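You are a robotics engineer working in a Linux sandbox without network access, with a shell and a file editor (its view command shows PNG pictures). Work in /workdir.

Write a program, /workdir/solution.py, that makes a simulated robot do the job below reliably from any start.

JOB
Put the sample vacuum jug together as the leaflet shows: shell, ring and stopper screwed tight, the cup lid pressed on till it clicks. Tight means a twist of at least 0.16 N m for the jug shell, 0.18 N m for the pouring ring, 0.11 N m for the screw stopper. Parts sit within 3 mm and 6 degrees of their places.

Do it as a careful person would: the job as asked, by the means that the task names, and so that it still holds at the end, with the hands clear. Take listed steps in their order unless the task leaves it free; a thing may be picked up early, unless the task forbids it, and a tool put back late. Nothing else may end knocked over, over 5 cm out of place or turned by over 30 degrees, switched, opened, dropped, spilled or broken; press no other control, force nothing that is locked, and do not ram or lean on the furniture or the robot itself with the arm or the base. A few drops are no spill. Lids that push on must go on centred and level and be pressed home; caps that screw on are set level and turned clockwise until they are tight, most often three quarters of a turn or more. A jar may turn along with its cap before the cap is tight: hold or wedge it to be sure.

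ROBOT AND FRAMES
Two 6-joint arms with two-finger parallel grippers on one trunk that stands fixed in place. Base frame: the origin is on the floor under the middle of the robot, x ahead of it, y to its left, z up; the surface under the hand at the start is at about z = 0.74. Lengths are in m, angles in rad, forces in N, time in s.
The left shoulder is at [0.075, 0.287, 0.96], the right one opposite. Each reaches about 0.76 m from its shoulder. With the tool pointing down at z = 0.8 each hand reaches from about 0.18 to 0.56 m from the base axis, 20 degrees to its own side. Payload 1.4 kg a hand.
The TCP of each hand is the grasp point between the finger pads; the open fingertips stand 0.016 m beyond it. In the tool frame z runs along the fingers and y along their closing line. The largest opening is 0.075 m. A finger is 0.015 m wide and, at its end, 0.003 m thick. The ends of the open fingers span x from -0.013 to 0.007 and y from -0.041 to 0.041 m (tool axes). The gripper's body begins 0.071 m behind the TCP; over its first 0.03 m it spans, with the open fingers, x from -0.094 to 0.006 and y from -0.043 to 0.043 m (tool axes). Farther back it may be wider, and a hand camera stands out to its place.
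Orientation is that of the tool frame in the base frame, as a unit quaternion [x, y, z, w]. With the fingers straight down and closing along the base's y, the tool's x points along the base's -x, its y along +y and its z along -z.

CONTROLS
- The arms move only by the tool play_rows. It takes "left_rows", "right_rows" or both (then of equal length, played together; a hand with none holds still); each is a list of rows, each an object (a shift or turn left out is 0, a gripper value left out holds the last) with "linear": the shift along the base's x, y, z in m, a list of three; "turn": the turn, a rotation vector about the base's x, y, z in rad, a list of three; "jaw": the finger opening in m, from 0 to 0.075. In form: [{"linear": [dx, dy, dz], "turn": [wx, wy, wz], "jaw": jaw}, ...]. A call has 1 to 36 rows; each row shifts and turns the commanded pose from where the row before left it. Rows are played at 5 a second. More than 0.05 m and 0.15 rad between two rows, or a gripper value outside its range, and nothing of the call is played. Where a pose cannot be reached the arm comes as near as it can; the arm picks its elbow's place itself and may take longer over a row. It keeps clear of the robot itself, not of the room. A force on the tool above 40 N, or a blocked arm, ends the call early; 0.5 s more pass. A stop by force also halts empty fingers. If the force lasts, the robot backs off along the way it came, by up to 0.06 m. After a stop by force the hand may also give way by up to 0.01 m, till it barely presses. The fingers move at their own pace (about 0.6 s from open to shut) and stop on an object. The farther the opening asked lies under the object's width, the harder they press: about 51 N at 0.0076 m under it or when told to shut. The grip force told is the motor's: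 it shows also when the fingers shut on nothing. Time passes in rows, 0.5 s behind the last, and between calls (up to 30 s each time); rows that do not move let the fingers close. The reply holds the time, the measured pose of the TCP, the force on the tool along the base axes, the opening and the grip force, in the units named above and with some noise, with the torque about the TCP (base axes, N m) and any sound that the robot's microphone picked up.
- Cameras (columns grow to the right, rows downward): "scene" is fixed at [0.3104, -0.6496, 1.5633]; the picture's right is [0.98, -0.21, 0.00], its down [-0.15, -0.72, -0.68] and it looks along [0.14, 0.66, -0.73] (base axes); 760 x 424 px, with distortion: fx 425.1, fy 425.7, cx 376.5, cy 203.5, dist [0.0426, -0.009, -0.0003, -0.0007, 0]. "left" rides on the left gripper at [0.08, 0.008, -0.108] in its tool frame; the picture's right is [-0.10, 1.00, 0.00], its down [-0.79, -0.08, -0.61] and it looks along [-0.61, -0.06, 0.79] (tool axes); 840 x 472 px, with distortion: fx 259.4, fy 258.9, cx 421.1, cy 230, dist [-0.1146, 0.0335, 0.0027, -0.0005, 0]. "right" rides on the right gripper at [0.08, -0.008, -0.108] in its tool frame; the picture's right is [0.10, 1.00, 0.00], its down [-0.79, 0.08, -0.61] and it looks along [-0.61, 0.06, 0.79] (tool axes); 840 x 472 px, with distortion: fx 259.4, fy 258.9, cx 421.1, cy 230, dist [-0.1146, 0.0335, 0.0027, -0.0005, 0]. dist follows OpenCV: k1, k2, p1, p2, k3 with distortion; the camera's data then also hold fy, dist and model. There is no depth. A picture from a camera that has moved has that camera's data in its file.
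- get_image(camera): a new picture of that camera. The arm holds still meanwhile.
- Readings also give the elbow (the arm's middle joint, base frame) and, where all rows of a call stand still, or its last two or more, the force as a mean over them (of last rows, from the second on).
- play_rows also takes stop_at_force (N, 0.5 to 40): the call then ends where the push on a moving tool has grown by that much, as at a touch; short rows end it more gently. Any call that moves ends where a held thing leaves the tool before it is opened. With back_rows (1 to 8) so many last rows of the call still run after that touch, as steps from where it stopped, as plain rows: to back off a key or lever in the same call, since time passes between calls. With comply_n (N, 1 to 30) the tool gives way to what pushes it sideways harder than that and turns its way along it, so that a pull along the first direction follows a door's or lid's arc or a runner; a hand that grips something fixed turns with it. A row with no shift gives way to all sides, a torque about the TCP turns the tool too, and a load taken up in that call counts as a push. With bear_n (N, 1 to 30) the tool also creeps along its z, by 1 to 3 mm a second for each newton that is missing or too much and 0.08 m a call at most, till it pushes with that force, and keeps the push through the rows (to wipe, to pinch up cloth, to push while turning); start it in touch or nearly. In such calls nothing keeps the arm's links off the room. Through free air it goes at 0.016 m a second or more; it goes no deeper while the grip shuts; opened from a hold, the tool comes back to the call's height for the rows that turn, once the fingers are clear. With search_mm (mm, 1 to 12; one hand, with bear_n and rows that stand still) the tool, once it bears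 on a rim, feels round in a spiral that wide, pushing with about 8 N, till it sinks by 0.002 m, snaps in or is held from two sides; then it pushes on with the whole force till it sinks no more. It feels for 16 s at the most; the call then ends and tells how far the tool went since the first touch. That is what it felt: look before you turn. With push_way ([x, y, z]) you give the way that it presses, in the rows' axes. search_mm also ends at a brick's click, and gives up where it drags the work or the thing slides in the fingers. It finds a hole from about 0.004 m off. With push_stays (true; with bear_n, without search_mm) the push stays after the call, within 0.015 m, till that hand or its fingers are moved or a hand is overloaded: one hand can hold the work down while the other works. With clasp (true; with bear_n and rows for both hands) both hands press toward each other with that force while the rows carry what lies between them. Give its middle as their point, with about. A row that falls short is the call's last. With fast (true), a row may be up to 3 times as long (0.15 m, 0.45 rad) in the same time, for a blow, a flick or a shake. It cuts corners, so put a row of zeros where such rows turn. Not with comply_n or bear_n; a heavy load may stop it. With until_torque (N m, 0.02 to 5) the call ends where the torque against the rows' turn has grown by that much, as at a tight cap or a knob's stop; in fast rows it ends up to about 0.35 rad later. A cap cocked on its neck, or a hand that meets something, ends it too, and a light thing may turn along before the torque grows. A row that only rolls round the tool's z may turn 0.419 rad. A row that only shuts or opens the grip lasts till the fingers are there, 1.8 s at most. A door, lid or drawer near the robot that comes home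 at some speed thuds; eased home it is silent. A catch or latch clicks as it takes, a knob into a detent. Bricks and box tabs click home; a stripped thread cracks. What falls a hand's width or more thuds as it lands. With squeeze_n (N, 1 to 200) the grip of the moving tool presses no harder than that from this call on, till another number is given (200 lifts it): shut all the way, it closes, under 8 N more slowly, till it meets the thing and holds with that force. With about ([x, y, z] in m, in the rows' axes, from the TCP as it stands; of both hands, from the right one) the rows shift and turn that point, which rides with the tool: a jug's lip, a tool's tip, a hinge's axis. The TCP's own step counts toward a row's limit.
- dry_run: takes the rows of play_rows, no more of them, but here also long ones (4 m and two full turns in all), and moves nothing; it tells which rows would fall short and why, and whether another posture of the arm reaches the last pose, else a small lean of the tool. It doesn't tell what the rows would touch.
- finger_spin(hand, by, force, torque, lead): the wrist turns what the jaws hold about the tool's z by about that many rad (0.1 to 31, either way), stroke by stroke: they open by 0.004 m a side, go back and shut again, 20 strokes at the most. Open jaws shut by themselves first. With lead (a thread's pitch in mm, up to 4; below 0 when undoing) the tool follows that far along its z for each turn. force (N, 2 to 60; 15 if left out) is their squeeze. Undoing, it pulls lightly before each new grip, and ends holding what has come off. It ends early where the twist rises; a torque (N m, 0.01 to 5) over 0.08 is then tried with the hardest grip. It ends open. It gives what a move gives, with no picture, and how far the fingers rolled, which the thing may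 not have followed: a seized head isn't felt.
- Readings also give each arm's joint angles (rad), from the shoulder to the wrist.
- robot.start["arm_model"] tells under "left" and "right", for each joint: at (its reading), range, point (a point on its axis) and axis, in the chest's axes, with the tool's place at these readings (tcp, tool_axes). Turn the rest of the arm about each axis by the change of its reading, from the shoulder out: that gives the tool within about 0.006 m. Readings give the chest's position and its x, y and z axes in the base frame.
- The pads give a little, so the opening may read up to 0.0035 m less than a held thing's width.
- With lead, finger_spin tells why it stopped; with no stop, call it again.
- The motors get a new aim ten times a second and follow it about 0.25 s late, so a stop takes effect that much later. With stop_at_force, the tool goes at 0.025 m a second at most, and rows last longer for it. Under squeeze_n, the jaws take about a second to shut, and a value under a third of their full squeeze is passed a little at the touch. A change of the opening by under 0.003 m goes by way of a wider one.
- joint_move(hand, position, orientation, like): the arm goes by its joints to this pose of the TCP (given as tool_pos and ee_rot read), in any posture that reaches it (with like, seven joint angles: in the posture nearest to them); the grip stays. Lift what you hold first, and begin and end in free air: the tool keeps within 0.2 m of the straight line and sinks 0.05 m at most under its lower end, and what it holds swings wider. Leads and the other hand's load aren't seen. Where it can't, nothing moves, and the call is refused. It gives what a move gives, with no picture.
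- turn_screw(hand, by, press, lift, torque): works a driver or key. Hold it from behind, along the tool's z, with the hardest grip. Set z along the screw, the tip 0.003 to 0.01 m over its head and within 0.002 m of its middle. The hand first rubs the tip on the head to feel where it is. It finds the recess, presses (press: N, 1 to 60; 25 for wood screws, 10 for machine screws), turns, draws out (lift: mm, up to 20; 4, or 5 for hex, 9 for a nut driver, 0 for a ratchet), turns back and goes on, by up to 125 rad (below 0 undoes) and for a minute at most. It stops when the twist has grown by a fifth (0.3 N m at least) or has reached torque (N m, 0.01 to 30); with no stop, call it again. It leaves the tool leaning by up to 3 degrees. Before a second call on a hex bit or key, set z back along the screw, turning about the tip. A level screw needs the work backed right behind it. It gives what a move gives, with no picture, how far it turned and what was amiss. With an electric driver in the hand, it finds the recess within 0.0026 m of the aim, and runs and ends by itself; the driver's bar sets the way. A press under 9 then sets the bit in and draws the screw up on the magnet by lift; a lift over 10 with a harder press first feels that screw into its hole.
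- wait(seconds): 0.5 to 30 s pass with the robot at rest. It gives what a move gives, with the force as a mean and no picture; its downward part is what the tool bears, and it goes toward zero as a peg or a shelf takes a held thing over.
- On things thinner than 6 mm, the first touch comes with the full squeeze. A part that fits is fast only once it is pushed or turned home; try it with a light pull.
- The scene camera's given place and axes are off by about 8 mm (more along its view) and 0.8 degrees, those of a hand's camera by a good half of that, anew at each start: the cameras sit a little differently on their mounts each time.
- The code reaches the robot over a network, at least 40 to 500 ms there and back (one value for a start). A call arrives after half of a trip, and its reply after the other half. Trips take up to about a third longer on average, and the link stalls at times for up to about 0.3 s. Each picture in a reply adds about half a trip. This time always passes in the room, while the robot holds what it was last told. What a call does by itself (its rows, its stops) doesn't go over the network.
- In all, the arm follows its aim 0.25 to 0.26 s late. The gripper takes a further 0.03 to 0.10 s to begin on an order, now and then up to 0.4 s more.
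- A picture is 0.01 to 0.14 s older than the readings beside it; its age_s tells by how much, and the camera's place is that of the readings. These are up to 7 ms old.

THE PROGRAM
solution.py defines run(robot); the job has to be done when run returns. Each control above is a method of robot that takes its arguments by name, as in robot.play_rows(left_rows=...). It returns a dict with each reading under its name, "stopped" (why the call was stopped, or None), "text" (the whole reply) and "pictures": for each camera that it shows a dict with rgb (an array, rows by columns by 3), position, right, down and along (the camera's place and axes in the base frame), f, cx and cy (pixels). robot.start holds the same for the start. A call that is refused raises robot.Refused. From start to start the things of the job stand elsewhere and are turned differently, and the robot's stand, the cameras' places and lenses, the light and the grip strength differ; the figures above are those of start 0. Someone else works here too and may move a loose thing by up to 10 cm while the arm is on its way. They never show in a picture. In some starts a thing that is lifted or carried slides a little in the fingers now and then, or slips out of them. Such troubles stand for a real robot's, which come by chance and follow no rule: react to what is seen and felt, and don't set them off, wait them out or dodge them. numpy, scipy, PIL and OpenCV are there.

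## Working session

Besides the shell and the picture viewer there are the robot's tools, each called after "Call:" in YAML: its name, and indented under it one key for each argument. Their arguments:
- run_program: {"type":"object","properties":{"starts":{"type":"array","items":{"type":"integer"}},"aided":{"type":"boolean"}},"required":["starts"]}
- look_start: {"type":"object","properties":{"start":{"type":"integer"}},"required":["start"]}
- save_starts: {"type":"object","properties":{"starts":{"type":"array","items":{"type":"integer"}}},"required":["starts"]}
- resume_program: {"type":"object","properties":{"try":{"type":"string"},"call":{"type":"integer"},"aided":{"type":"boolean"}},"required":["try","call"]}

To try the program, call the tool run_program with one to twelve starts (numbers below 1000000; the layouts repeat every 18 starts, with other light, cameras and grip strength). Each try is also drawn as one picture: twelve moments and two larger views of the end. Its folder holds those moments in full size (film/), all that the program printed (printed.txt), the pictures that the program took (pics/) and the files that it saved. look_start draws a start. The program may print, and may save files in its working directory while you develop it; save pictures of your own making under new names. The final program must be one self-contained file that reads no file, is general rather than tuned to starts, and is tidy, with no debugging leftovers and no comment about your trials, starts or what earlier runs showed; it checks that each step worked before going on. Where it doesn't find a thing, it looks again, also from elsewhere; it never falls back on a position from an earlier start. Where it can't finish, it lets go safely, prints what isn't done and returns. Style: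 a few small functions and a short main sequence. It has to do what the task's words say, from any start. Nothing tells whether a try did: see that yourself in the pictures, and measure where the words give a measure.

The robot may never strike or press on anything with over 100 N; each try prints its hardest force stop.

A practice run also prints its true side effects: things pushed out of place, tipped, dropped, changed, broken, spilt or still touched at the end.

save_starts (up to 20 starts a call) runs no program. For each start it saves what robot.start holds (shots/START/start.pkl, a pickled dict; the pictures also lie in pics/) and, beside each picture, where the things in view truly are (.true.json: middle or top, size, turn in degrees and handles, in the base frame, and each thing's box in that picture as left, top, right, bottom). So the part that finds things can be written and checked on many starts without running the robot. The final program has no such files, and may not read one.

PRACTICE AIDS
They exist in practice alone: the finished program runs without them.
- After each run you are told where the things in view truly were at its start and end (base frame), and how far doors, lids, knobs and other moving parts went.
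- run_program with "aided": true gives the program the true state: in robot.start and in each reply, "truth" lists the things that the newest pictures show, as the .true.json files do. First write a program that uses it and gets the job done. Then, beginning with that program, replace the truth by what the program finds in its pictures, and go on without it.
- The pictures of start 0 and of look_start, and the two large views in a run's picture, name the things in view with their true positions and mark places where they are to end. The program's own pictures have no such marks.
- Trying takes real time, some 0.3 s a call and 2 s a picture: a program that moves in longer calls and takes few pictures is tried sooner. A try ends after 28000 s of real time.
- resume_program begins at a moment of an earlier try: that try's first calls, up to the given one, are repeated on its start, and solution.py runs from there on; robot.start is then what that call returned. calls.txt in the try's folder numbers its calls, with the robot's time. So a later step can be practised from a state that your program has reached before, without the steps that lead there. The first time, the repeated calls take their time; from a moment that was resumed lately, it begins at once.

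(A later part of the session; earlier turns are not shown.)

```bash
cd /workdir && ls && wc -l src/* && cat build.sh full.py && cat src/a_geo.py src/b_things.py
```

```text
__pycache__
ba0.py
ba1.py
ba2.py
ba3.py
ba4.py
build.sh
dv.py
e1.py
e10.py
e11.py
e2.py
e3.py
e4.py
e5.py
e6.py
e7.py
e8.py
e9.py
ef.py
em.py
em2.py
full.py
handle_004_start0.npy
handle_004_start11.npy
kfit.py
kin.py
kreg.py
lay.py
lib0.py
mont.py
off.py
pics
runs
shots
show1.py
show2.py
shp.py
smoke.py
solution.py
src
start0
t1.py
t10.py
t11.py
t12.py
t13.py
t14.py
t15.py
t16.py
t17.py
t18.py
t19.py
t2.py
t20.py
t21.py
t22.py
t23.py
t24.py
t25.py
t26.py
t27.py
t28.py
t29.py
t3.py
t30.py
t31.py
t32.py
t33.py
t34.py
t35.py
t36.py
t37.py
t4.py
t40.py
t41.py
t42.py
t43.py
t44.py
t45.py
t46.py
t47.py
t48.py
t5.py
t6.py
t7.py
t8.py
t9.py
tri.py
v
  123 src/a_geo.py
  197 src/b_things.py
  281 src/c_vision.py
  139 src/d_arm.py
   68 src/dev.py
  130 src/e_find.py
  199 src/f_plan.py
  374 src/g_work.py
  139 src/h_main.py
   17 src/old_viewpoint.txt
 1667 total
#!/bin/bash
# usage: build.sh main.py
cd /workdir; cat src/[a-z]_*.py src/dev.py $1 > solution.py; python3 -m py_compile solution.py
run=dev_run(run)
"""Puts the sample vacuum jug together in the order of its leaflet.

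Both arms are first calibrated against the work board with their own cameras. Every part is then
found by matching its outline, picked up, measured in the fingers, set on the jug and checked.
"""
import collections
import contextlib
import functools
import itertools

import cv2
import numpy as np
from scipy.optimize import least_squares
from scipy.spatial.distance import cdist
from scipy.spatial.transform import Rotation

MM, DEG = 1e-3, np.pi / 180
UP = np.array([0.0, 0.0, 1.0])
RANDOM = np.random.default_rng(1)


class Trouble(Exception):
    """A step did not work out."""


# ---------------------------------------------------------------- poses (4 x 4 matrices)

def unit(v):
    return v / np.maximum(np.linalg.norm(v, axis=-1, keepdims=True), 1e-12)


def shift(x=0.0, y=0.0, z=0.0):
    pose = np.eye(4)
    pose[:3, 3] = x, y, z
    return pose


def turn(axis, angle):
    i, j = (axis + 1) % 3, (axis + 2) % 3
    pose = np.eye(4)
    pose[i, i] = pose[j, j] = np.cos(angle)
    pose[j, i], pose[i, j] = np.sin(angle), -np.sin(angle)
    return pose


def inverse(pose):
    back = np.eye(4)
    back[:3, :3] = pose[:3, :3].T
    back[:3, 3] = -pose[:3, 3] @ pose[:3, :3]
    return back


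def carry(pose, points):
    return points @ pose[:3, :3].T + pose[:3, 3]


def nudged(pose, step):
    """The pose shifted by step[:3] and turned about its own origin by step[3:], in base axes."""
    moved = pose.copy()
    moved[:3, 3] += step[:3]
    moved[:3, :3] = Rotation.from_rotvec(step[3:]).as_matrix() @ pose[:3, :3]
    return moved


def gap(start, end):
    """The step that nudges start onto end."""
    return np.r_[end[:3, 3] - start[:3, 3], Rotation.from_matrix(end[:3, :3] @ start[:3, :3].T).as_rotvec()]


def aligned(pose, axis):
    """The pose turned by the shortest way until its z lies along axis."""
    normal = np.cross(pose[:3, 2], axis)
    angle = np.arctan2(np.linalg.norm(normal), pose[:3, 2] @ axis)
    return nudged(pose, np.r_[0, 0, 0, (unit(normal) if normal.any() else pose[:3, 0]) * angle])


def lean(pose):
    return np.arccos(np.clip(pose[2, 2], -1, 1))


# ---------------------------------------------------------------- the arms' kinematics

SIDE = {"left": 1, "right": -1}
JOINT_LOW = np.array([-2.583, -1.535, 0.035, -1.535, 0.035, -2.059])
JOINT_HIGH = np.array([3.019, 2.059, 3.054, 1.535, 3.106, 2.059])
FOOT_TILT = np.array([0, -0.88]) * DEG
UPPER_ARM, FOREARM, FOREARM_BEND, WRIST, HAND, CRANK = 0.264, 0.25224, 0.24017, 0.074, 0.1663, 0.044


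def links(side, q):
    """Poses of the shoulder, elbow, wrist, hand and tool at joint angles q."""
    shoulder = shift(0.06, 0.3 * side, 0.96) @ turn(2, -side * q[0]) @ shift(0.02) @ turn(1, q[1])
    elbow = shoulder @ shift(z=UPPER_ARM) @ turn(1, q[2] - FOREARM_BEND)
    wrist = elbow @ shift(z=FOREARM) @ turn(1, q[3] + FOREARM_BEND)
    hand = wrist @ shift(z=WRIST) @ turn(0, -side * (q[4] - np.pi / 2))
    return shoulder, elbow, wrist, hand, hand @ turn(2, -side * q[5]) @ shift(CRANK, 0, HAND)


def joints_for(side, tool):
    """Joint angles for a tool pose; a pose out of reach gives a straight arm."""
    centre = tool[:3, 3] - CRANK * tool[:3, 0] - HAND * tool[:3, 2] - (0.06, 0.3 * side, 0.96)
    yaw = np.arctan2(centre[1], centre[0])
    m = turn(2, -yaw) @ tool
    pitch = np.arctan2(m[0, 2], m[2, 2]) % (2 * np.pi)
    out, up = np.hypot(*centre[:2]) - 0.02 - WRIST * np.sin(pitch), centre[2] - WRIST * np.cos(pitch)
    bend = np.arccos(np.clip((out ** 2 + up ** 2 - UPPER_ARM ** 2 - FOREARM ** 2) / (2 * UPPER_ARM * FOREARM), -1, 1))
    lift = np.arctan2(out, up) - np.arctan2(FOREARM * np.sin(bend), UPPER_ARM + FOREARM * np.cos(bend))
    return np.array([-side * yaw, lift, bend + FOREARM_BEND, pitch - lift - bend - FOREARM_BEND,
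                     np.pi / 2 + side * np.arcsin(np.clip(m[1, 2], -1, 1)), -side * np.arctan2(m[1, 0], m[1, 1])])


def sag(q):
    """How far the joints give under the arm's own weight, unseen by their readings."""
    upper_arm, forearm, hand = np.sin([q[1], q[1] + q[2] - FOREARM_BEND, q[1] + q[2] + q[3]]) * (1, 1, np.sin(q[4]))
    elbow = 0.25 * forearm + 0.08 * hand
    return np.array([0, 0.41 * upper_arm + elbow, elbow - 0.15, 0.48 * hand, 0, 0]) * DEG


def tool_pose(place, yaw=0.0, pitch=0.0, roll=0.0):
    """Fingers down, then leaning away from the robot by pitch and to the side by roll."""
    return shift(*place) @ turn(2, yaw) @ turn(0, roll) @ turn(1, np.pi - pitch)


# ---------------------------------------------------------------- the things and their shapes

TABLE_Z, BOARD_Z = 0.740, 0.749
BOARD_HALF = np.array([0.16, 0.44])
FIXTURES = {"post": (-0.010, -0.190), "socket": (-0.125, -0.275)}  # on the board, from its middle

# Sections of the turned shapes: (radius, height) in mm, counter-clockwise.
SECTIONS = {
    "base": [(0, 0), (51, 0.6), (51, 9.5), (46, 9.5), (46, 19.9), (43.4, 22), (43.2, 3.1), (7.7, 3.1), (6.6, 8.1), (0, 8.1)],
    "cushion": [(8.6, 0), (29, 0), (29, 13), (26.9, 13), (26.9, 8), (8.6, 8)],
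    "liner": [(0, 0), (23, 0), (40, 18), (40, 98.7), (22.7, 124.6), (17.3, 124.6), (17.3, 159.7), (15, 160), (15, 110), (0, 110)],
    "seal": [(18.3, 0), (22.4, 0), (22.4, 11.8), (18.3, 11.8)],
    "shell": [(47.5, 0), (50.3, 0), (50.3, 104.8), (46.9, 112), (43.5, 119), (30.3, 138.7), (25.8, 138.7), (25.8, 167.4),
              (23, 168.2), (23, 139), (47.5, 104)],
    "handle": [(26.8, 0), (31.1, 0), (31.1, 14.1), (26.8, 14.1)],
    "ring": [(26.5, 0), (29.5, 0), (29.5, 20), (22, 20), (20.8, 30), (16.5, 30), (15.6, 16.5), (26.5, 16.5)],
    "stopper": [(0, 0), (13.6, 0), (13.6, 28.4), (19.3, 28.4), (18.7, 44.4), (0, 46)],
    "cup": [(23, 0), (27.3, 0), (27.1, 33.4), (0, 34), (0, 31), (23, 31)],
    "post": [(0, 0), (50.2, 0), (50.2, 22), (30.7, 22), (30.7, 95), (25.3, 95), (25.3, 111), (0, 111)],
    "socket": [(14, 0), (20, 0), (20, 12), (14, 12)],
}
BOW = np.array([(31, 0, 7), (70, 0, 7), (80.2, 0, -36), (75.5, 0, -75.3), (60, 0, -85)]) * MM
BOW_RADIUS = 6.1 * MM
COLOURS = {"base": "teal", "cushion": "red", "liner": "grey", "seal": "grey", "shell": "teal", "handle": "teal",
           "ring": "grey", "stopper": "black", "cup": "teal"}


class Turned:
    """A solid of revolution about the z axis of its frame."""

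    def __init__(self, section, frame=np.eye(4)):
        self.corners, self.frame = np.array(section, float) * MM, frame
        self.sides = np.roll(self.corners, -1, 0) - self.corners
        self.ways = unit(self.sides)
        self.normals = self.ways[:, ::-1] * (1, -1)
        self.radius, self.height = self.corners.max(0)

    def hides(self, points, eye):
        """Which of the points lie behind the solid, seen from eye."""
        back = inverse(self.frame)
        p = carry(back, points)
        ray = carry(back, eye) - p
        rise = np.where(np.abs(self.sides[:, 1]) < 1e-6, 1e-6, self.sides[:, 1])
        slope, above = self.sides[:, 0] / rise, p[:, 2:] - self.corners[:, 1]
        r0, r1 = self.corners[:, 0] + slope * above, slope * ray[:, 2:]
        a = (ray[:, :2] ** 2).sum(1)[:, None] - r1 * r1
        b = (p[:, :2] * ray[:, :2]).sum(1)[:, None] - r0 * r1
        square = b * b - a * ((p[:, :2] ** 2).sum(1)[:, None] - r0 * r0)
        t = (np.sqrt(np.maximum(square, 0)) * np.array([-1, 1])[:, None, None] - b) / (a + 1e-30)
        along = (above + t * ray[:, 2:]) / rise
        return ((square > 0) & (t > 0) & (t < 1) & (along >= 0) & (along <= 1)).any((0, 2))

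    def outline(self, eye, step):
        """Points on the rims and flanks seen from eye, with their tangents and outward normals."""
        x, y, z = carry(inverse(self.frame), eye)
        facing, rows = np.arctan2(y, x), []
        for i, (corner, side, way, normal) in enumerate(zip(self.corners, self.sides, self.ways, self.normals)):
            if corner[0] > 0 and way @ self.ways[i - 1] < 0.85:
                angles = facing + np.linspace(0, 2 * np.pi, max(8, int(2 * np.pi * corner[0] / step)), endpoint=False)
                rows.append(np.c_[angles, np.tile([*corner, 0, 0, 1, *unit(normal + self.normals[i - 1])], (len(angles), 1))])
            graze = (normal @ corner - normal[1] * z) / (normal[0] * np.hypot(x, y) + 1e-12)
            if normal[0] > 1e-3 and abs(graze) < 1:
                count = max(1, int(np.linalg.norm(side) / step))
                spots = corner + ((np.arange(count) + 0.5) / count)[:, None] * side
                for angle in facing + np.arccos(graze) * np.array([1, -1]):
                    rows.append(np.c_[np.full(count, angle), spots, np.tile([*way, 0, *normal], (count, 1))])
        angle, r, h, tr, th, around, nr, nh = np.vstack(rows).T[:, :, None]
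        out = np.c_[np.cos(angle), np.sin(angle), 0 * angle]
        axes = self.frame[:3, :3].T
        return (carry(self.frame, r * out + h * UP), (tr * out + th * UP + around * np.cross(UP, out)) @ axes,
                (nr * out + nh * UP) @ axes)

    def skin(self, step):
        """Points spread over the surface."""
        rings = [corner + side * f for corner, side in zip(self.corners, self.sides)
                 for f in np.arange(0, 1, step / np.linalg.norm(side))]
        return carry(self.frame, np.array([(r * np.cos(a), r * np.sin(a), h) for r, h in rings
                                           for a in np.linspace(0, 2 * np.pi, max(6, int(2 * np.pi * r / step)), endpoint=False)]))

    def distance(self, points):
        """Distance of points from the surface, below zero inside."""
        p = carry(inverse(self.frame), points)
        rel = np.c_[np.hypot(p[:, 0], p[:, 1]), p[:, 2]][:, None] - self.corners
        along = np.clip((rel * self.sides).sum(2) / (self.sides ** 2).sum(1), 0, 1)
        apart = np.linalg.norm(rel - along[..., None] * self.sides, axis=2)
        apart[:, (self.corners[:, 0] == 0) & (self.sides[:, 0] == 0)] = 1
        level = rel[..., 1] / np.where(self.sides[:, 1] == 0, 1e-12, self.sides[:, 1])
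        inside = ((level >= 0) & (level < 1) & (level * self.sides[:, 0] > rel[..., 0])).sum(1) % 2
        return apart.min(1) * (1 - 2 * inside)


def rod(start, end, radius):
    length = np.linalg.norm(end - start) / MM
    return Turned([(0, 0), (radius / MM, 0), (radius / MM, length), (0, length)], aligned(shift(*start), unit(end - start)))


class Thing:
    """A rigid thing: its solids and, once found, its pose (origin in the middle of its foot)."""

    def __init__(self, name, pose=None):
        self.name, self.pose, self.picked_at = name, pose, None
        self.solids = [Turned(SECTIONS[name])]
        self.radius, self.height = self.solids[0].radius, self.solids[0].height
        if name == "handle":
            self.solids += [rod(a, b, BOW_RADIUS) for a, b in zip(BOW, BOW[1:])]
        self.skins = [solid.skin(self.radius / 3.5) for solid in self.solids]
        self.skin = np.vstack(self.skins)
        self.middle = (self.skin.min(0) + self.skin.max(0)) / 2
        self.size = np.linalg.norm(self.skin - self.middle, axis=1).max()
        self.spread = self.size if name == "handle" else self.radius

    def pieces(self, pose=None):
        """Sets of points whose hulls cover the thing."""
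        return [carry(self.pose if pose is None else pose, skin) for skin in self.skins]

    def hides(self, points, eye, pose=None):
        back = inverse(self.pose if pose is None else pose)
        return np.any([solid.hides(carry(back, points), carry(back, eye)) for solid in self.solids], 0)

    def outline(self, eye, step, pose):
        parts = [solid.outline(carry(inverse(pose), eye), step) for solid in self.solids]
        parts[1:] = [[a[np.abs(part[1] @ solid.frame[:3, 2]) > 0.9] for a in part] for part, solid in zip(parts[1:], self.solids[1:])]
        points, tangents, normals = (np.vstack(column) for column in zip(*parts))
        seen = ~self.hides(carry(pose, points + 0.3 * MM * normals), eye, pose)
        return carry(pose, points[seen]), tangents[seen] @ pose[:3, :3].T

    def distance(self, points, pose=None):
        """Distance of points from the surface; a lower bound for those that are far off."""
        local = carry(inverse(self.pose if pose is None else pose), points)
        apart = np.linalg.norm(local - self.middle, axis=1) - self.size
        near = apart < 0.08
        if near.any():
            apart[near] = np.min([solid.distance(local[near]) for solid in self.solids], 0)
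        return apart


class Board:
    """The work board with its two wooden fixtures; the origin is the middle of its top."""
    name = "board"

    def __init__(self, pose):
        self.pose = pose
        self.fixtures = [(Thing(name), shift(*place)) for name, place in FIXTURES.items()]

    def pieces(self):
        """Sets of points whose hulls cover the fixtures, the leaflet, the tub and the board's edges."""
        def box(low, high):
            return np.array(list(itertools.product(*np.linspace(low, high, 7).T)))

        leaflet = box((0.172, -0.185, -0.009), (0.18, 0.27, 0.265))
        leaflet[:, 0] += 0.7 * (leaflet[:, 2] + 0.009)
        corners = np.c_[BOARD_HALF * [(-1, -1), (1, -1), (1, 1), (-1, 1), (-1, -1)], np.zeros(5)]
        edges = [box(a - 0.009 * UP, b) for ends in itertools.pairwise(corners) for a, b in itertools.pairwise(np.linspace(*ends, 16))]
        return ([carry(self.pose, points) for points in (leaflet, box((-0.35, -0.7, 0), (-0.08, -0.47, 0.09)), *edges)]
                + [piece for thing, place in self.fixtures for piece in thing.pieces(self.pose @ place)])

    def hides(self, points, eye, pose=None):
        pose = self.pose if pose is None else pose
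        return np.any([thing.hides(points, eye, pose @ place) for thing, place in self.fixtures], 0)

    def outline(self, eye, step, pose):
        parts = [thing.outline(eye, step, pose @ place) for thing, place in self.fixtures]
        corners = carry(pose, np.c_[BOARD_HALF * [(-1, -1), (1, -1), (1, 1), (-1, 1)], np.zeros(4)])
        for a, b in zip(corners, np.roll(corners, -1, 0)):
            points, way = np.linspace(a, b, int(np.linalg.norm(b - a) / step / 1.5)), unit(b - a)
            for drop in (0, BOARD_Z - TABLE_Z)[:1 + ((eye - a) @ np.cross(way, UP) > 0.05)]:
                parts.append((points - drop * UP, np.tile(way, (len(points), 1))))
        points, tangents = (np.vstack(column) for column in zip(*parts))
        seen = ~self.hides(points + 3 * MM * unit(eye - points), eye, pose)
        return points[seen], tangents[seen]

    def inside(self, points):
        """How far points lie within the board's edge, seen from above."""
        return (BOARD_HALF - np.abs(carry(inverse(self.pose), points)[..., :2])).min(-1)

    def on_table(self, points):
        """Which points lie over the part of the table that is in reach."""
        x, y, _ = carry(inverse(self.pose), points).T
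        return (points[:, 0] > 0.18) & (x > -0.39) & (x < 0.19) & (y > -0.56) & (y < 0.62)

    def floor(self, points):
        return np.where(self.inside(points) > 0, BOARD_Z, TABLE_Z)

    def ground(self, points):
        """Distance from the table and the board's plate."""
        return np.minimum(points[:, 2] - TABLE_Z, np.maximum(-self.inside(points), points[:, 2] - BOARD_Z))

    def distance(self, points):
        """Distance from the fixtures, the leaflet behind the board, the tub beside it and the robot's platform."""
        x, y, z = (carry(inverse(self.pose), points) + (BOARD_Z - TABLE_Z) * UP).T
        leaflet = np.max([(0.172 + 0.7 * z - x) / 1.22, np.abs(y - 0.04) - 0.23, z - 0.27], 0)
        tub = np.max([y + 0.467, x + 0.075, z - 0.1], 0)
        platform = np.maximum(points[:, 0] - 0.164, points[:, 2] - 0.864)
        fixtures = [thing.distance(points, self.pose @ place) for thing, place in self.fixtures]
        return np.min([leaflet, tub, platform, *fixtures], 0)
```

```bash
cd /workdir && cat src/g_work.py
```

```text
# ---------------------------------------------------------------- picking and placing

# For each part, in the leaflet's order: what it goes on and its foot's height over that one's foot; then how far
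# above that seat it passes the rim that guides it, and where it comes to rest before it is screwed or pressed (mm).
SEATS = {"cushion": ("base", 3.3, 5, 0), "liner": ("base", 11.7, 5, 0), "seal": ("liner", 124.6, 35, 0), "shell": ("base", 9.5, 12.5, 6),
         "handle": ("shell", 139.5, 28.5, 0), "ring": ("shell", 152, 16, 7.5), "stopper": ("ring", 0, 30, 6), "cup": ("ring", 20, 10, 2)}
PROBES = [(0, 0)] * 2 + [(r * MM * np.cos(2.4 * i), r * MM * np.sin(2.4 * i)) for i, r in enumerate(np.linspace(0.8, 2.6, 14))]
HANDLE_RESTS = [turn(1, 19 * DEG) @ turn(0, side * 91 * DEG) for side in (1, -1)] + [turn(1, -43.7 * DEG)]
SEEN = 0.25  # the least match at which a thing counts as seen where it is expected


def measure(bench, arm, target=None, reach=10):
    """Measures in one picture how the part lies in the fingers and, if given, where the target is; returns the target's match."""
    part, view, best = arm.held, arm.look(), (-1, None, None)
    view.doubt, starts = WOBBLE / 10, [(thing, thing.pose) for thing in (part, target) if thing]
    for looseness in (1, 3):
        for thing, thing.pose in starts:
            doubts = {part: doubt(np.array([1.5, 1, 1.5]) * looseness, np.array([1.5, 2, 1.5]) * looseness, arm.tool @ shift(*PAD), part.pose[:3, 3])}
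        if target:
            doubts[target] = doubt((reach / 3, reach / 3, reach / 4), (0.3, 0.3, 0))
        match = adjust([view], doubts, (reach * looseness ** 0.7, 4, 2.5), bench.things, tries=200 * looseness)
        best = max(best, (match[part] - 0.02 * looseness, match, [(thing, thing.pose) for thing in doubts]), key=lambda found: found[0])
        if match[part] > 0.45:
            break
    for thing, thing.pose in best[2]:
        log(" measure", thing.name, round(best[1][thing], 2), gap(dict(starts)[thing], thing.pose) / np.repeat([MM, DEG], 3), "off truth", off_truth(thing)) #D
    keep("measure_" + part.name, [view], bench) #D
    arm.grip = inverse(arm.tool) @ part.pose
    if best[0] < 0.15:
        raise Trouble(f"the {part.name} is not seen in the fingers")
    return best[1].get(target)


def shut_on(arm, part, width):
    arm.play([], jaw=0, rest=1)
    log(" closed", arm.width, arm.force) #D
    if not max(width - 4.5 * MM, 0.5 * MM) < arm.width < width + 3 * MM:
        raise Trouble(f"the fingers have not shut on the {part.name}")


def pick(bench, part, grasp):
    """Takes the part in the fingers and lifts it."""
    arm, grip, width = grasp
    bench.travel(arm, arm.joints(backed(part.pose @ inverse(grip), HOVER)), jaw=opening(width))
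    view, expected = arm.look(), part.pose
    match = refit(part, [view], bench.things)
    moved = np.linalg.norm(carry(part.pose, part.middle) - carry(expected, part.middle))
    keep("hover_" + part.name, [view], bench) #D
    log("pick", part.name, arm.name, "width", width, "tilt", round(180 - lean(part.pose @ inverse(grip)) / DEG), "match", round(match, 2), "moved", gap(expected, part.pose) / np.repeat([MM, DEG], 3), "off truth", off_truth(part)) #D
    if match < SEEN + 0.12 * (moved > 5 * MM) or bench.leeway(grasp, part, part.pose, HOVER, 0.012) < -5 * MM:
        part.pose = expected
        raise Trouble(f"the {part.name} is not where it was")
    tool = part.pose @ inverse(grip)
    arm.servo(backed(tool, 0.025), PAD, 1.5 * MM)
    miss = arm.servo(tool, PAD, 0.9 * MM, 6 * MM)
    log(" at grasp", miss / np.repeat([MM, DEG], 3), arm.force, arm.trim / np.repeat([MM, DEG], 3)) #D
    if np.linalg.norm(miss[:3]) > 6 * MM:
        raise Trouble(f"the fingers do not get to the {part.name}")
    shut_on(arm, part, width)
    arm.held, arm.grip, part.picked_at = part, inverse(arm.tool) @ part.pose, part.pose
    arm.glide(raised(tool, HOVER), step=0.012)
    measure(bench, arm)


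def release(arm):
    """Opens the fingers and draws the hand back."""
    arm.glide(arm.tool)
    arm.held = None
    arm.play([], jaw=opening(arm.width, 0.006), rest=2)
    arm.glide(backed(arm.tool, HOVER))


def sink(arm, goal, rim=-1.0, give=5.5 * MM):
    """Lowers the held part towards goal until it rests on something; returns how far above goal it is.

    It is kept centred on the way, most carefully at the height of the rim that it has to pass.
    """
    tool, point = goal @ inverse(arm.grip), arm.grip[:3, 3]
    miss = arm.miss(tool, point)
    height, pauses = -miss[2], 6
    while -miss[2] - height < give and height > -0.015:
        at_rim = -2 * MM < -miss[2] - rim < 5 * MM and -miss[2] - height < 3.5 * MM
        if at_rim and np.hypot(*miss[:2]) > 0.5 * MM and pauses:
            pauses -= 1
        else:
            height -= 1.5 * MM if at_rim else np.clip(max(-miss[2] - rim, min(rim + miss[2], -miss[2])) / 4, 2 * MM, 5 * MM)
        arm.glide(raised(tool, height))
        miss = arm.miss(tool, point)
        log("  sink", round(height / MM, 1), miss / np.repeat([MM, DEG], 3), arm.force, arm.moment) #D
        if -miss[2] - height < 3.5 * MM:
            arm.trim[:2] += 0.5 * miss[:2]
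    return -miss[2]


def set_down(bench, arm, goal):
    """Puts the held part down on the table at goal and notes how it has come to lie."""
    part = arm.held
    bench.travel(arm, arm.joints(raised(goal @ inverse(arm.grip), HOVER)))
    with contextlib.suppress(Trouble):
        measure(bench, arm)
    arm.servo(raised(goal @ inverse(arm.grip), 0.01), arm.grip[:3, 3], 1.5 * MM)
    sink(arm, goal)
    release(arm)
    view = arm.look()
    match = refit(part, [view], bench.things, tilt=3)
    keep("down_" + part.name, [view], bench) #D
    log("set down", part.name, round(match, 2), off_truth(part)) #D
    if match < SEEN + 0.1:
        raise Trouble(f"the {part.name} has not stayed where it was put")
    come_to_rest(part, bench.board)
    bench.travel(arm, PARKED)


def resting_poses(bench, part):
    """Poses in which the part can be put down within easy reach."""
    poses = []
    for spot in bench.free_spots(part, 10):
        for attitude in HANDLE_RESTS if part.name == "handle" else [np.eye(4)]:
            lying = attitude @ shift(*-part.middle)
            poses += [pose @ lying for pose in spun(shift(*spot + (4 * MM - carry(lying, part.skin)[:, 2].min()) * UP), 12)]
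    return np.array(poses)


def put_back(bench, arm):
    """Lifts the held part clear and puts it on the table, if possible where it was picked up."""
    def cost(pose):
        effort = strain(arm, pose @ inverse(arm.grip), HOVER) + 5 * (pose is not part.picked_at)
        return effort if effort == np.inf else effort + crowding(bench.leeway(Grasp(arm, arm.grip, arm.width), part, pose, HOVER, 0.006))

    part = arm.held
    for _ in range(10):
        if min(bench.distances(arm, arm.q, arm.width, part, arm.grip).values()) > 0.012 or arm.slack(raised(arm.tool, 0.02)) < 0:
            break
        arm.glide(raised(arm.tool, 0.02), step=0.01)
    on_table = carry(part.picked_at, part.skin)[:, 2].min() < BOARD_Z + 5 * MM and part.picked_at[2, 3] < 1
    set_down(bench, arm, min([part.picked_at] * on_table + list(resting_poses(bench, part)), key=cost))


def fetch(bench, part, goals, height=HOVER):
    """Picks the part up so that it can go to one of the goals, first putting it elsewhere if that helps; returns the way."""
    for _ in range(3):
        way = bench.plan(part, part.pose, goals, height)
        if way.cost > 3.5:
            stops = resting_poses(bench, part)
            onward = functools.cache(lambda index: 1 + bench.plan(part, stops[index], goals, height, (400,), 6).cost)
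            relay = bench.plan(part, part.pose, stops, limit=way.cost, onward=onward)
            if relay.grasp:
                pick(bench, part, relay.grasp)
                set_down(bench, relay.grasp.arm, relay.goal)
                continue
        if not way.grasp:
            break
        pick(bench, part, way.grasp)
        return way
    raise Trouble(f"the {part.name} is out of reach")


# ---------------------------------------------------------------- setting a part on the jug

def seat_of(bench, part):
    """The upright pose in which the part sits on the jug, turned as it is now."""
    target, height, lead, _ = SEATS[part.name]
    pose = aligned(part.pose, UP)
    pose[:3, 3] = carry(bench.parts[target].pose, np.array([0, 0, height + lead]) * MM) - lead * MM * UP
    return pose


def headroom(bench, part):
    """How far above its seat the part clears the jug."""
    top = max(thing.pose[2, 3] + thing.height for thing in bench.jug)
    return top - seat_of(bench, part)[2, 3] + 0.015


def seated(bench, part, leeway=4 * MM):
    """Whether the part, as last seen, is level and down on its seat, and within leeway of the jug's axis."""
    x, y, z = (part.pose - seat_of(bench, part))[:3, 3]
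    rest = 0 if part in bench.fastened else SEATS[part.name][3] * MM
    return np.hypot(x, y) < leeway and -5 * MM < z < rest + 4.5 * MM and lean(part.pose) < 6 * DEG


def align(bench, arm, target, reach):
    """Measures the held part against a part of the jug; returns whether that one was seen."""
    before = target.pose
    seen = measure(bench, arm, target, reach) > SEEN
    measured, target.pose = target.pose, before
    if seen:
        bench.move_jug(target, measured)
    return seen


def offer(bench, arm, goal):
    """Brings the held part over the jug and lowers it, centred, until it rests on its seat."""
    def hover(height, tolerance):
        arm.servo(raised(seat_of(bench, part), height) @ inverse(arm.grip), arm.grip[:3, 3], tolerance)

    part = arm.held
    target, (lead, rest) = bench.parts[SEATS[part.name][0]], np.array(SEATS[part.name][2:]) * MM
    bench.travel(arm, arm.joints(raised(goal @ inverse(arm.grip), headroom(bench, part) + 0.015)))
    if not align(bench, arm, bench.parts["liner"] if part.name == "shell" else target, 14):
        raise Trouble("the jug is not where it was")
    if headroom(bench, part) > lead + 0.02:
        hover(headroom(bench, part) - 0.008, 1 * MM)
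    for attempt, offset in enumerate(PROBES):
        hover(lead + 0.011, 1 * MM)
        if attempt % 4 < 2:
            align(bench, arm, target, 5)
        left = sink(arm, shift(*offset) @ seat_of(bench, part), lead)
        log(" rests", part.name, attempt, left / MM) #D
        if left < min((lead + rest) / 2, rest + 5 * MM):
            return
    raise Trouble(f"the {part.name} does not go on")


def inspect(bench, arm, part):
    """Looks whether the part sits on the jug, and notes where both have got to; returns the picture."""
    view, before = arm.look(), part.pose
    match = refit(part, [view], bench.things, 8, 1)
    keep("inspect_" + part.name, [view], bench) #D
    log("inspect", part.name, arm.name, round(match, 2), gap(seat_of(bench, part), part.pose)[:3] / MM, off_truth(part)) #D
    if match < SEEN or not seated(bench, part, 0.012):
        part.pose = before
        raise Trouble(f"the {part.name} does not sit on the jug")
    seen, part.pose = aligned(part.pose, UP), seat_of(bench, part)
    bench.move_jug(part, shift(*(seen - part.pose)[:2, 3]) @ part.pose)
    part.pose = raised(part.pose, max(0, seen[2, 3] - part.pose[2, 3]))
    return view


def find_bow(bench, views):
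    """Notes which way the handle points, since the jug may have turned."""
    handle = bench.parts.get("handle")
    if handle in bench.jug:
        best_fit(handle, spun(seat_of(bench, handle), 36), views, bench.things, tilt=1)
        log("bow", off_truth(handle)) #D
        handle.pose = seat_of(bench, handle)


def mount(bench, part):
    """Sets the part on the jug; the base, which is the first, goes where both hands reach it well."""
    if not bench.jug:
        way = fetch(bench, part, [pose for spot in bench.free_spots(part, 1) for pose in spun(shift(*spot))])
        set_down(bench, way.grasp.arm, way.goal)
        if lean(part.pose) > 0:
            raise Trouble(f"the {part.name} does not stand flat")
    else:
        way = fetch(bench, part, spun(seat_of(bench, part)), headroom(bench, part))
        offer(bench, way.grasp.arm, way.goal)
        release(way.grasp.arm)
        inspect(bench, way.grasp.arm, part)
    bench.jug.append(part)
    bench.travel(way.grasp.arm, PARKED)


# ---------------------------------------------------------------- screwing and pressing

TIGHT = {"shell": 0.16, "ring": 0.18, "stopper": 0.11}  # N m
PRESSES = [10, 16, 22, 28]  # N


def overhead(part, yaw, height=0.0):
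    """The tool pose that holds the part on the jug from straight above."""
    return shift(*part.pose[:3, 3]) @ inverse(grip_on(yaw, 0, 0, (GRIPS[part.name][0][2] + 2) * MM + height))


def clear_beside_jug(bench, arm, tool):
    """Whether the arm, at that tool pose, keeps clear of all but the jug."""
    distances = bench.distances(arm, arm.joints(tool), 0.075)
    return all(distance > 0.012 for thing, distance in distances.items() if thing not in bench.jug)


def widest_stroke(bench, part):
    """The arm that best turns the part from above, and the yaws of its stroke."""
    def free(arm, tool):
        return arm.slack(tool) > 0.06 and clear_beside_jug(bench, arm, tool)

    strokes = [(arm, list(yaws)) for arm in bench.arms for good, yaws in
               itertools.groupby(np.arange(240, -240, -4) * DEG, lambda yaw: free(arm, overhead(part, yaw))) if good]
    arm, yaws = max(strokes, key=lambda option: len(option[1]), default=(None, []))
    if len(yaws) < 16:
        raise Trouble(f"there is no room to turn the {part.name}")
    return arm, yaws


def roll(arm, part, start, end):
    """Turns the open hand around the part."""
    arm.play([arm.aim(overhead(part, yaw)) for yaw in np.linspace(start, end, 2 + int(abs(end - start) / 0.13))], rest=1)


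def stroke(arm, part, yaws, idle, presses):
    """Turns the part through the yaws; returns the last yaw reached and whether the part is tight.

    The jug is held by pressing it on the table. Whenever it begins to turn along, the next of the presses is taken.
    """
    twists, yaws = [], list(yaws)
    while len(yaws) > 3:
        del yaws[:3 if presses == PRESSES else 1]
        arm.glide(overhead(part, yaws[0]), 0.008, presses[0])
        twists.append(arm.moment[2] - idle)
        log("  turn", round(yaws[0] / DEG), presses[0], round(twists[-1], 3), arm.miss(overhead(part, yaws[0]), PAD) / np.repeat([MM, DEG], 3), arm.force) #D
        if arm.miss(overhead(part, yaws[0]), PAD)[2] > 6 * MM:
            break
        twist = np.mean(twists[-3:])
        if len(twists) > 2 and twist > 0.07:
            if twist > TIGHT[part.name] + (0.08 if presses[1:] else 0.03):
                log("TIGHT", part.name, round(twist, 3), presses[0], round(idle, 3)) #D
                return yaws[0], True
            if presses[1:]:
                del presses[0], twists[:]
    return yaws[0], False


def screw(bench, part):
    """Turns the part clockwise, stroke by stroke, until it is tight; returns the arm."""
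    arm, yaws = widest_stroke(bench, part)
    width, presses, idle = GRIPS[part.name][0][0] * MM, list(PRESSES), []
    yaw = entry = max(yaws[3:-3], key=lambda yaw: arm.slack(overhead(part, yaw, 0.03)))
    bench.travel(arm, arm.joints(overhead(part, entry, 0.03)), jaw=opening(width, 0.008))
    log("screw", part.name, arm.name, np.array([yaws[0], entry, yaws[-1]]) / DEG) #D
    inspect(bench, arm, part)
    arm.servo(overhead(part, entry), PAD, 1.5 * MM)
    for _ in range(0, 450, len(yaws)):
        roll(arm, part, yaw, yaws[0])
        inspect(bench, arm, part)
        arm.servo(overhead(part, yaws[0]), PAD, 0.9 * MM)
        for yaw in yaws[1:4]:
            arm.glide(overhead(part, yaw))
            idle.append(arm.moment[2])
        shut_on(arm, part, width)
        yaw, tight = stroke(arm, part, yaws[3:], np.mean(idle), presses)
        arm.glide(arm.tool, 0.008)
        arm.play([], jaw=opening(width, 0.007), rest=1)
        if tight:
            roll(arm, part, yaw, entry)
            arm.glide(overhead(part, entry, 0.03))
            return arm
    raise Trouble(f"the {part.name} does not come tight")


def press_home(bench, part):
    """Presses on the middle of the part with shut fingers, harder and harder, until it clicks; returns the arm."""
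    def touching(yaw, height=0.0):
        return shift(*part.pose[:3, 3]) @ inverse(grip_on(yaw, 20 * DEG, 0, part.height + height)) @ shift(4 * MM)

    options = [(strain(arm, touching(yaw), 0.015), arm, yaw) for arm in bench.arms for yaw in np.arange(-180, 180, 10) * DEG]
    effort, arm, yaw = min(options, key=lambda option: option[0] + (0 if clear_beside_jug(bench, option[1], touching(option[2])) else np.inf))
    if effort == np.inf:
        raise Trouble(f"there is no room to press the {part.name}")
    bench.travel(arm, arm.joints(touching(yaw, 0.03)), jaw=0)
    inspect(bench, arm, part)
    arm.servo(touching(yaw, 4 * MM), PAD, 1 * MM)
    arm.heard = ""
    for press in range(3, 34, 3):
        arm.glide(touching(yaw), 0.008, press)
        log("  press", press, arm.miss(touching(yaw), PAD) / np.repeat([MM, DEG], 3), arm.force) #D
        if "snap" in arm.heard or "click" in arm.heard:
            arm.glide(touching(yaw), 0.008, press + 3)
            arm.glide(touching(yaw, 0.03), 0.008)
            return arm
    raise Trouble(f"the {part.name} does not click")


def fasten(bench, part):
    """Screws or presses the part on, and looks whether it has gone all the way down."""
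    arm = (screw if part.name in TIGHT else press_home)(bench, part)
    bench.fastened.append(part)
    try:
        find_bow(bench, [inspect(bench, arm, part)])
    except Trouble:
        bench.fastened.remove(part)
        raise
    part.pose = seat_of(bench, part)
    bench.travel(arm, PARKED)
```

```bash
cd /workdir && cat src/h_main.py src/dev.py
```

```text
# ---------------------------------------------------------------- the job

STEPS = ["base", *SEATS]
BY_SIZE = ["shell", "base", "cushion", "cup", "liner", "ring", "stopper", "handle", "seal"]
FOUND = 0.45  # the least match at which a search has found a part
MOST_TROUBLES = 14


def survey(bench, aside):
    """Pictures of the table from both hands, with the shoulders turned aside from their usual angles."""
    views = []
    for arm in bench.arms:
        for q in SURVEY:
            arm.swing([q + (aside, 0, 0, 0, 0, 0)], jaw=0.075, rest=1)
            views.append(arm.look())
        arm.swing([PARKED])
    return views


def calibrate(bench):
    """Finds the board and the parts, and from them the errors of the arms and their cameras."""
    for arm in bench.arms:
        arm.swing([PARKED])
    views = survey(bench, 0)
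    for arm in bench.arms:
        own = [view for view in views if view.arm is arm]
        balance(arm, own)
        fit_mount(arm, own)
    board = rough_calibration(views, bench.arms)
    if adjust(views, {board: doubt((20, 20, 0), (0, 0, 5))}, (24, 12, 6, 3), arms=bench.arms)[board] < SEEN:
        raise Trouble("the work board is not seen clearly")
    bench.board = board
    locate(bench, views)
    doubts = {part: doubt((5, 5, 0), 0) if lean(part.pose) < 1e-3 else doubt((3, 3, 2), 2) for part in bench.parts.values()}
    match = adjust(views, {board: doubt((5, 5, 0), (0, 0, 1)), **doubts}, (6, 3, 3), arms=bench.arms)
    log("board", round(match[board], 2), [arm.errors[:6] / DEG for arm in bench.arms]) #D
    for part in bench.parts.values(): log(part.name, round(match[part], 2), off_truth(part)) #D
    keep("survey", views, bench) #D


def locate_jug(bench, views):
    """Finds the jug by its tallest part; a part that no longer stands is struck off it, with all that came later."""
    while bench.jug:
        tallest = max(bench.jug, key=lambda part: part.height)
        before, others = tallest.pose, [thing for thing in bench.things if thing not in bench.jug]
        match = best_fit(tallest, [before], views, bench.things, tilt=1)
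        if match < FOUND:
            match = find(tallest, views, others, (before - bench.jug[0].pose)[2, 3])
        log("jug", tallest.name, round(match, 2), gap(before, tallest.pose)[:3] / MM, off_truth(tallest)) #D
        if match > FOUND - 0.1 and lean(tallest.pose) < 8 * DEG:
            step, tallest.pose = carry(tallest.pose, tallest.middle) - carry(before, tallest.middle), before
            bench.move_jug(tallest, shift(*step) @ before)
            return find_bow(bench, views)
        del bench.jug[bench.jug.index(tallest):]
        bench.fastened = [part for part in bench.fastened if part in bench.jug]


def locate(bench, views):
    """Brings the places of the jug and of the loose parts up to date; a part that is not found has none."""
    locate_jug(bench, views)
    due = STEPS[len(bench.jug)] if len(bench.jug) < len(STEPS) else None
    lost = {name: Thing(name) for name in BY_SIZE if name not in bench.parts}
    for name, part in list(bench.parts.items()):
        if part not in bench.jug:
            poses = [part.pose]
            if bench.jug and name == due:
                poses += [raised(seat_of(bench, part), height * MM) for height in SEATS[name][2:]]
            match = best_fit(part, poses, views, bench.things)
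            if bench.jug and name == due and match > FOUND - 0.1 and seated(bench, part):
                bench.jug.append(part)
            elif match < FOUND + 0.05 or name == due:
                lost[name] = bench.parts.pop(name)
    for name in sorted(lost, key=BY_SIZE.index):
        if find(lost[name], views, bench.things) > FOUND:
            bench.parts[name] = lost[name]
        log("find", name, name in bench.parts, name in bench.parts and off_truth(lost[name])) #D
    for part in bench.parts.values():
        if part not in bench.jug:
            come_to_rest(part, bench.board)
    keep("locate", views, bench) #D


def withdraw(bench):
    """Puts back what the hands still hold and takes them clear of the work."""
    for arm in bench.arms if bench.board else ():
        if arm.held and arm.width > 0.5 * MM:
            put_back(bench, arm)
        arm.held = None
        if bench.clearance(arm, arm.q, arm.width) < 0.012:
            release(arm)
        bench.travel(arm, PARKED)


def take_stock(bench):
    """Finds where everything is; while a part is missing it looks again from elsewhere."""
    if bench.board is None:
        calibrate(bench)
    else:
        withdraw(bench)
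        locate(bench, survey(bench, RANDOM.uniform(-0.1, 0.1)))
    for aside in (0.22, -0.22):
        if len(bench.parts) < len(STEPS):
            locate(bench, survey(bench, aside))


def needs_fastening(bench, name):
    return name in (*TIGHT, "cup") and bench.parts.get(name) not in bench.fastened


def assemble(bench):
    """Does the leaflet's steps that are still to do."""
    for name in STEPS:
        if name not in bench.parts:
            raise Trouble(f"the {name} is not found")
        if bench.parts[name] not in bench.jug:
            mount(bench, bench.parts[name])
            checkpoint(name + "_on", bench) #D
        if needs_fastening(bench, name):
            fasten(bench, bench.parts[name])
            checkpoint(name + "_fast", bench) #D


def run(robot):
    bench = Bench(robot)
    for _ in range(MOST_TROUBLES):
        try:
            take_stock(bench)
            checkpoint(f"stock{_}", bench) #D
            assemble(bench)
            print("The jug is put together.")
            return
        except (Trouble, robot.Refused) as trouble:
            print(f"Trouble: {trouble}.")
            log("TROUBLE", trouble); checkpoint(f"trouble{_}", bench) #D
    with contextlib.suppress(Trouble, robot.Refused):
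        withdraw(bench)
    print("Not done:", ", ".join(name for name in STEPS if bench.parts.get(name) not in bench.jug or needs_fastening(bench, name)))


import pickle,time,sys,os,traceback
np.set_printoptions(precision=3,suppress=True,linewidth=200)
OUT=None
REC=None
def log(*a):
    global OUT
    if OUT is None: OUT=open('out.txt','w')
    print(f'[{REC.n if REC else 0}]',*a,file=OUT,flush=True)
def _rec(): return REC
class Rec:
    """dev wrapper: records calls, keeps the newest truth"""
    def __init__(s,robot,n=0):
        global REC
        s.r=robot; s.start=robot.start; s.Refused=robot.Refused; s.log=[]; s.n=n; s.truth={}; REC=s; s.note(robot.start)
    def note(s,r):
        for t in r.get('truth') or []: s.truth[TRUE_NAMES.get(t['name'],t['name'])]=dict(t,call=s.n)
    def __reduce__(s): return (_rec,())
    def __getattr__(s,n):
        if n.startswith('__'): raise AttributeError(n)
        def f(**k):
            r=getattr(s.r,n)(**k); s.n+=1; s.log.append((n,k,r)); s.note(r); return r
        return f
    def save(s): pickle.dump((s.start,s.log),open('rec.pkl','wb'))
TRUE_NAMES={'rubber cushion':'cushion','silvered glass liner':'liner','neck seal':'seal','jug handle':'handle','jug shell':'shell','pouring ring':'ring','screw stopper':'stopper','cup lid':'cup','jug base':'base','grey work board':'board'}
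class _P(pickle.Pickler):
    def persistent_id(s,o):
        if isinstance(o,type) and o.__name__ in globals() and globals()[o.__name__] is o and o.__module__==Thing.__module__: return o.__name__
        if isinstance(o,Rec): return 'REC'
    def reducer_override(s,o):
        if type(o).__module__==Thing.__module__ and not isinstance(o,(type,Rec)) and hasattr(o,'__dict__') and not callable(o):
            return (object.__new__,(type(o),),o.__dict__)
        return NotImplemented
class _U(pickle.Unpickler):
    def persistent_load(s,n): return globals()[n]
def checkpoint(name,obj):
    _P(open(f'ck_{name}.pkl','wb')).dump((REC.n,REC.truth,obj)); log('checkpoint',name)
def restore(path):
    n,truth,obj=_U(open(path,'rb')).load()
    if REC is not None: REC.n=n; REC.truth=truth
    return obj
def off_truth(part):
    t=REC.truth.get(part.name)
    if t is None: return None
    return f"{(carry(part.pose,part.middle)-t['centre'])/MM} lean {lean(part.pose)/DEG:.1f}/{t['tilt']} age {REC.n-t['call']}"
def keep(tag,views,bench):
    os.makedirs('keep',exist_ok=True)
    _P(open(f'keep/{REC.n:03d}_{tag}.pkl','wb')).dump((REC.n,REC.truth,(views,bench.things)))
def from_truth(bench,names):
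    for n in names:
        t=REC.truth[n]; p=bench.parts.get(n) or Thing(n); c=np.array(t['centre'])
        if t['tilt']>45: p.pose=shift(*c)@turn(2,t['yaw']*DEG)@turn(1,np.pi/2)@shift(z=-p.height/2)
        else: p.pose=shift(*c)@turn(1,-t['tilt']*DEG)@shift(z=-p.height/2)
        bench.parts[n]=p
def dev_run(main):
    def run(robot):
        robot=Rec(robot)
        try: main(robot)
        except Exception: log(traceback.format_exc()); print('EXC')
        robot.save()
    return run
def renew(bench):
    """rebuild the things of a checkpoint with the present shapes"""
    bench.board=Board(bench.board.pose)
    for p in bench.parts.values(): p.__init__(p.name,p.pose)
def resumed(path,robot):
    bench=restore(path); renew(bench); bench.robot=robot
    return bench
def sound(arm): return [l for l in arm.reply['text'].split('\n') if not l.startswith(('left','right','chest','clock'))]
```

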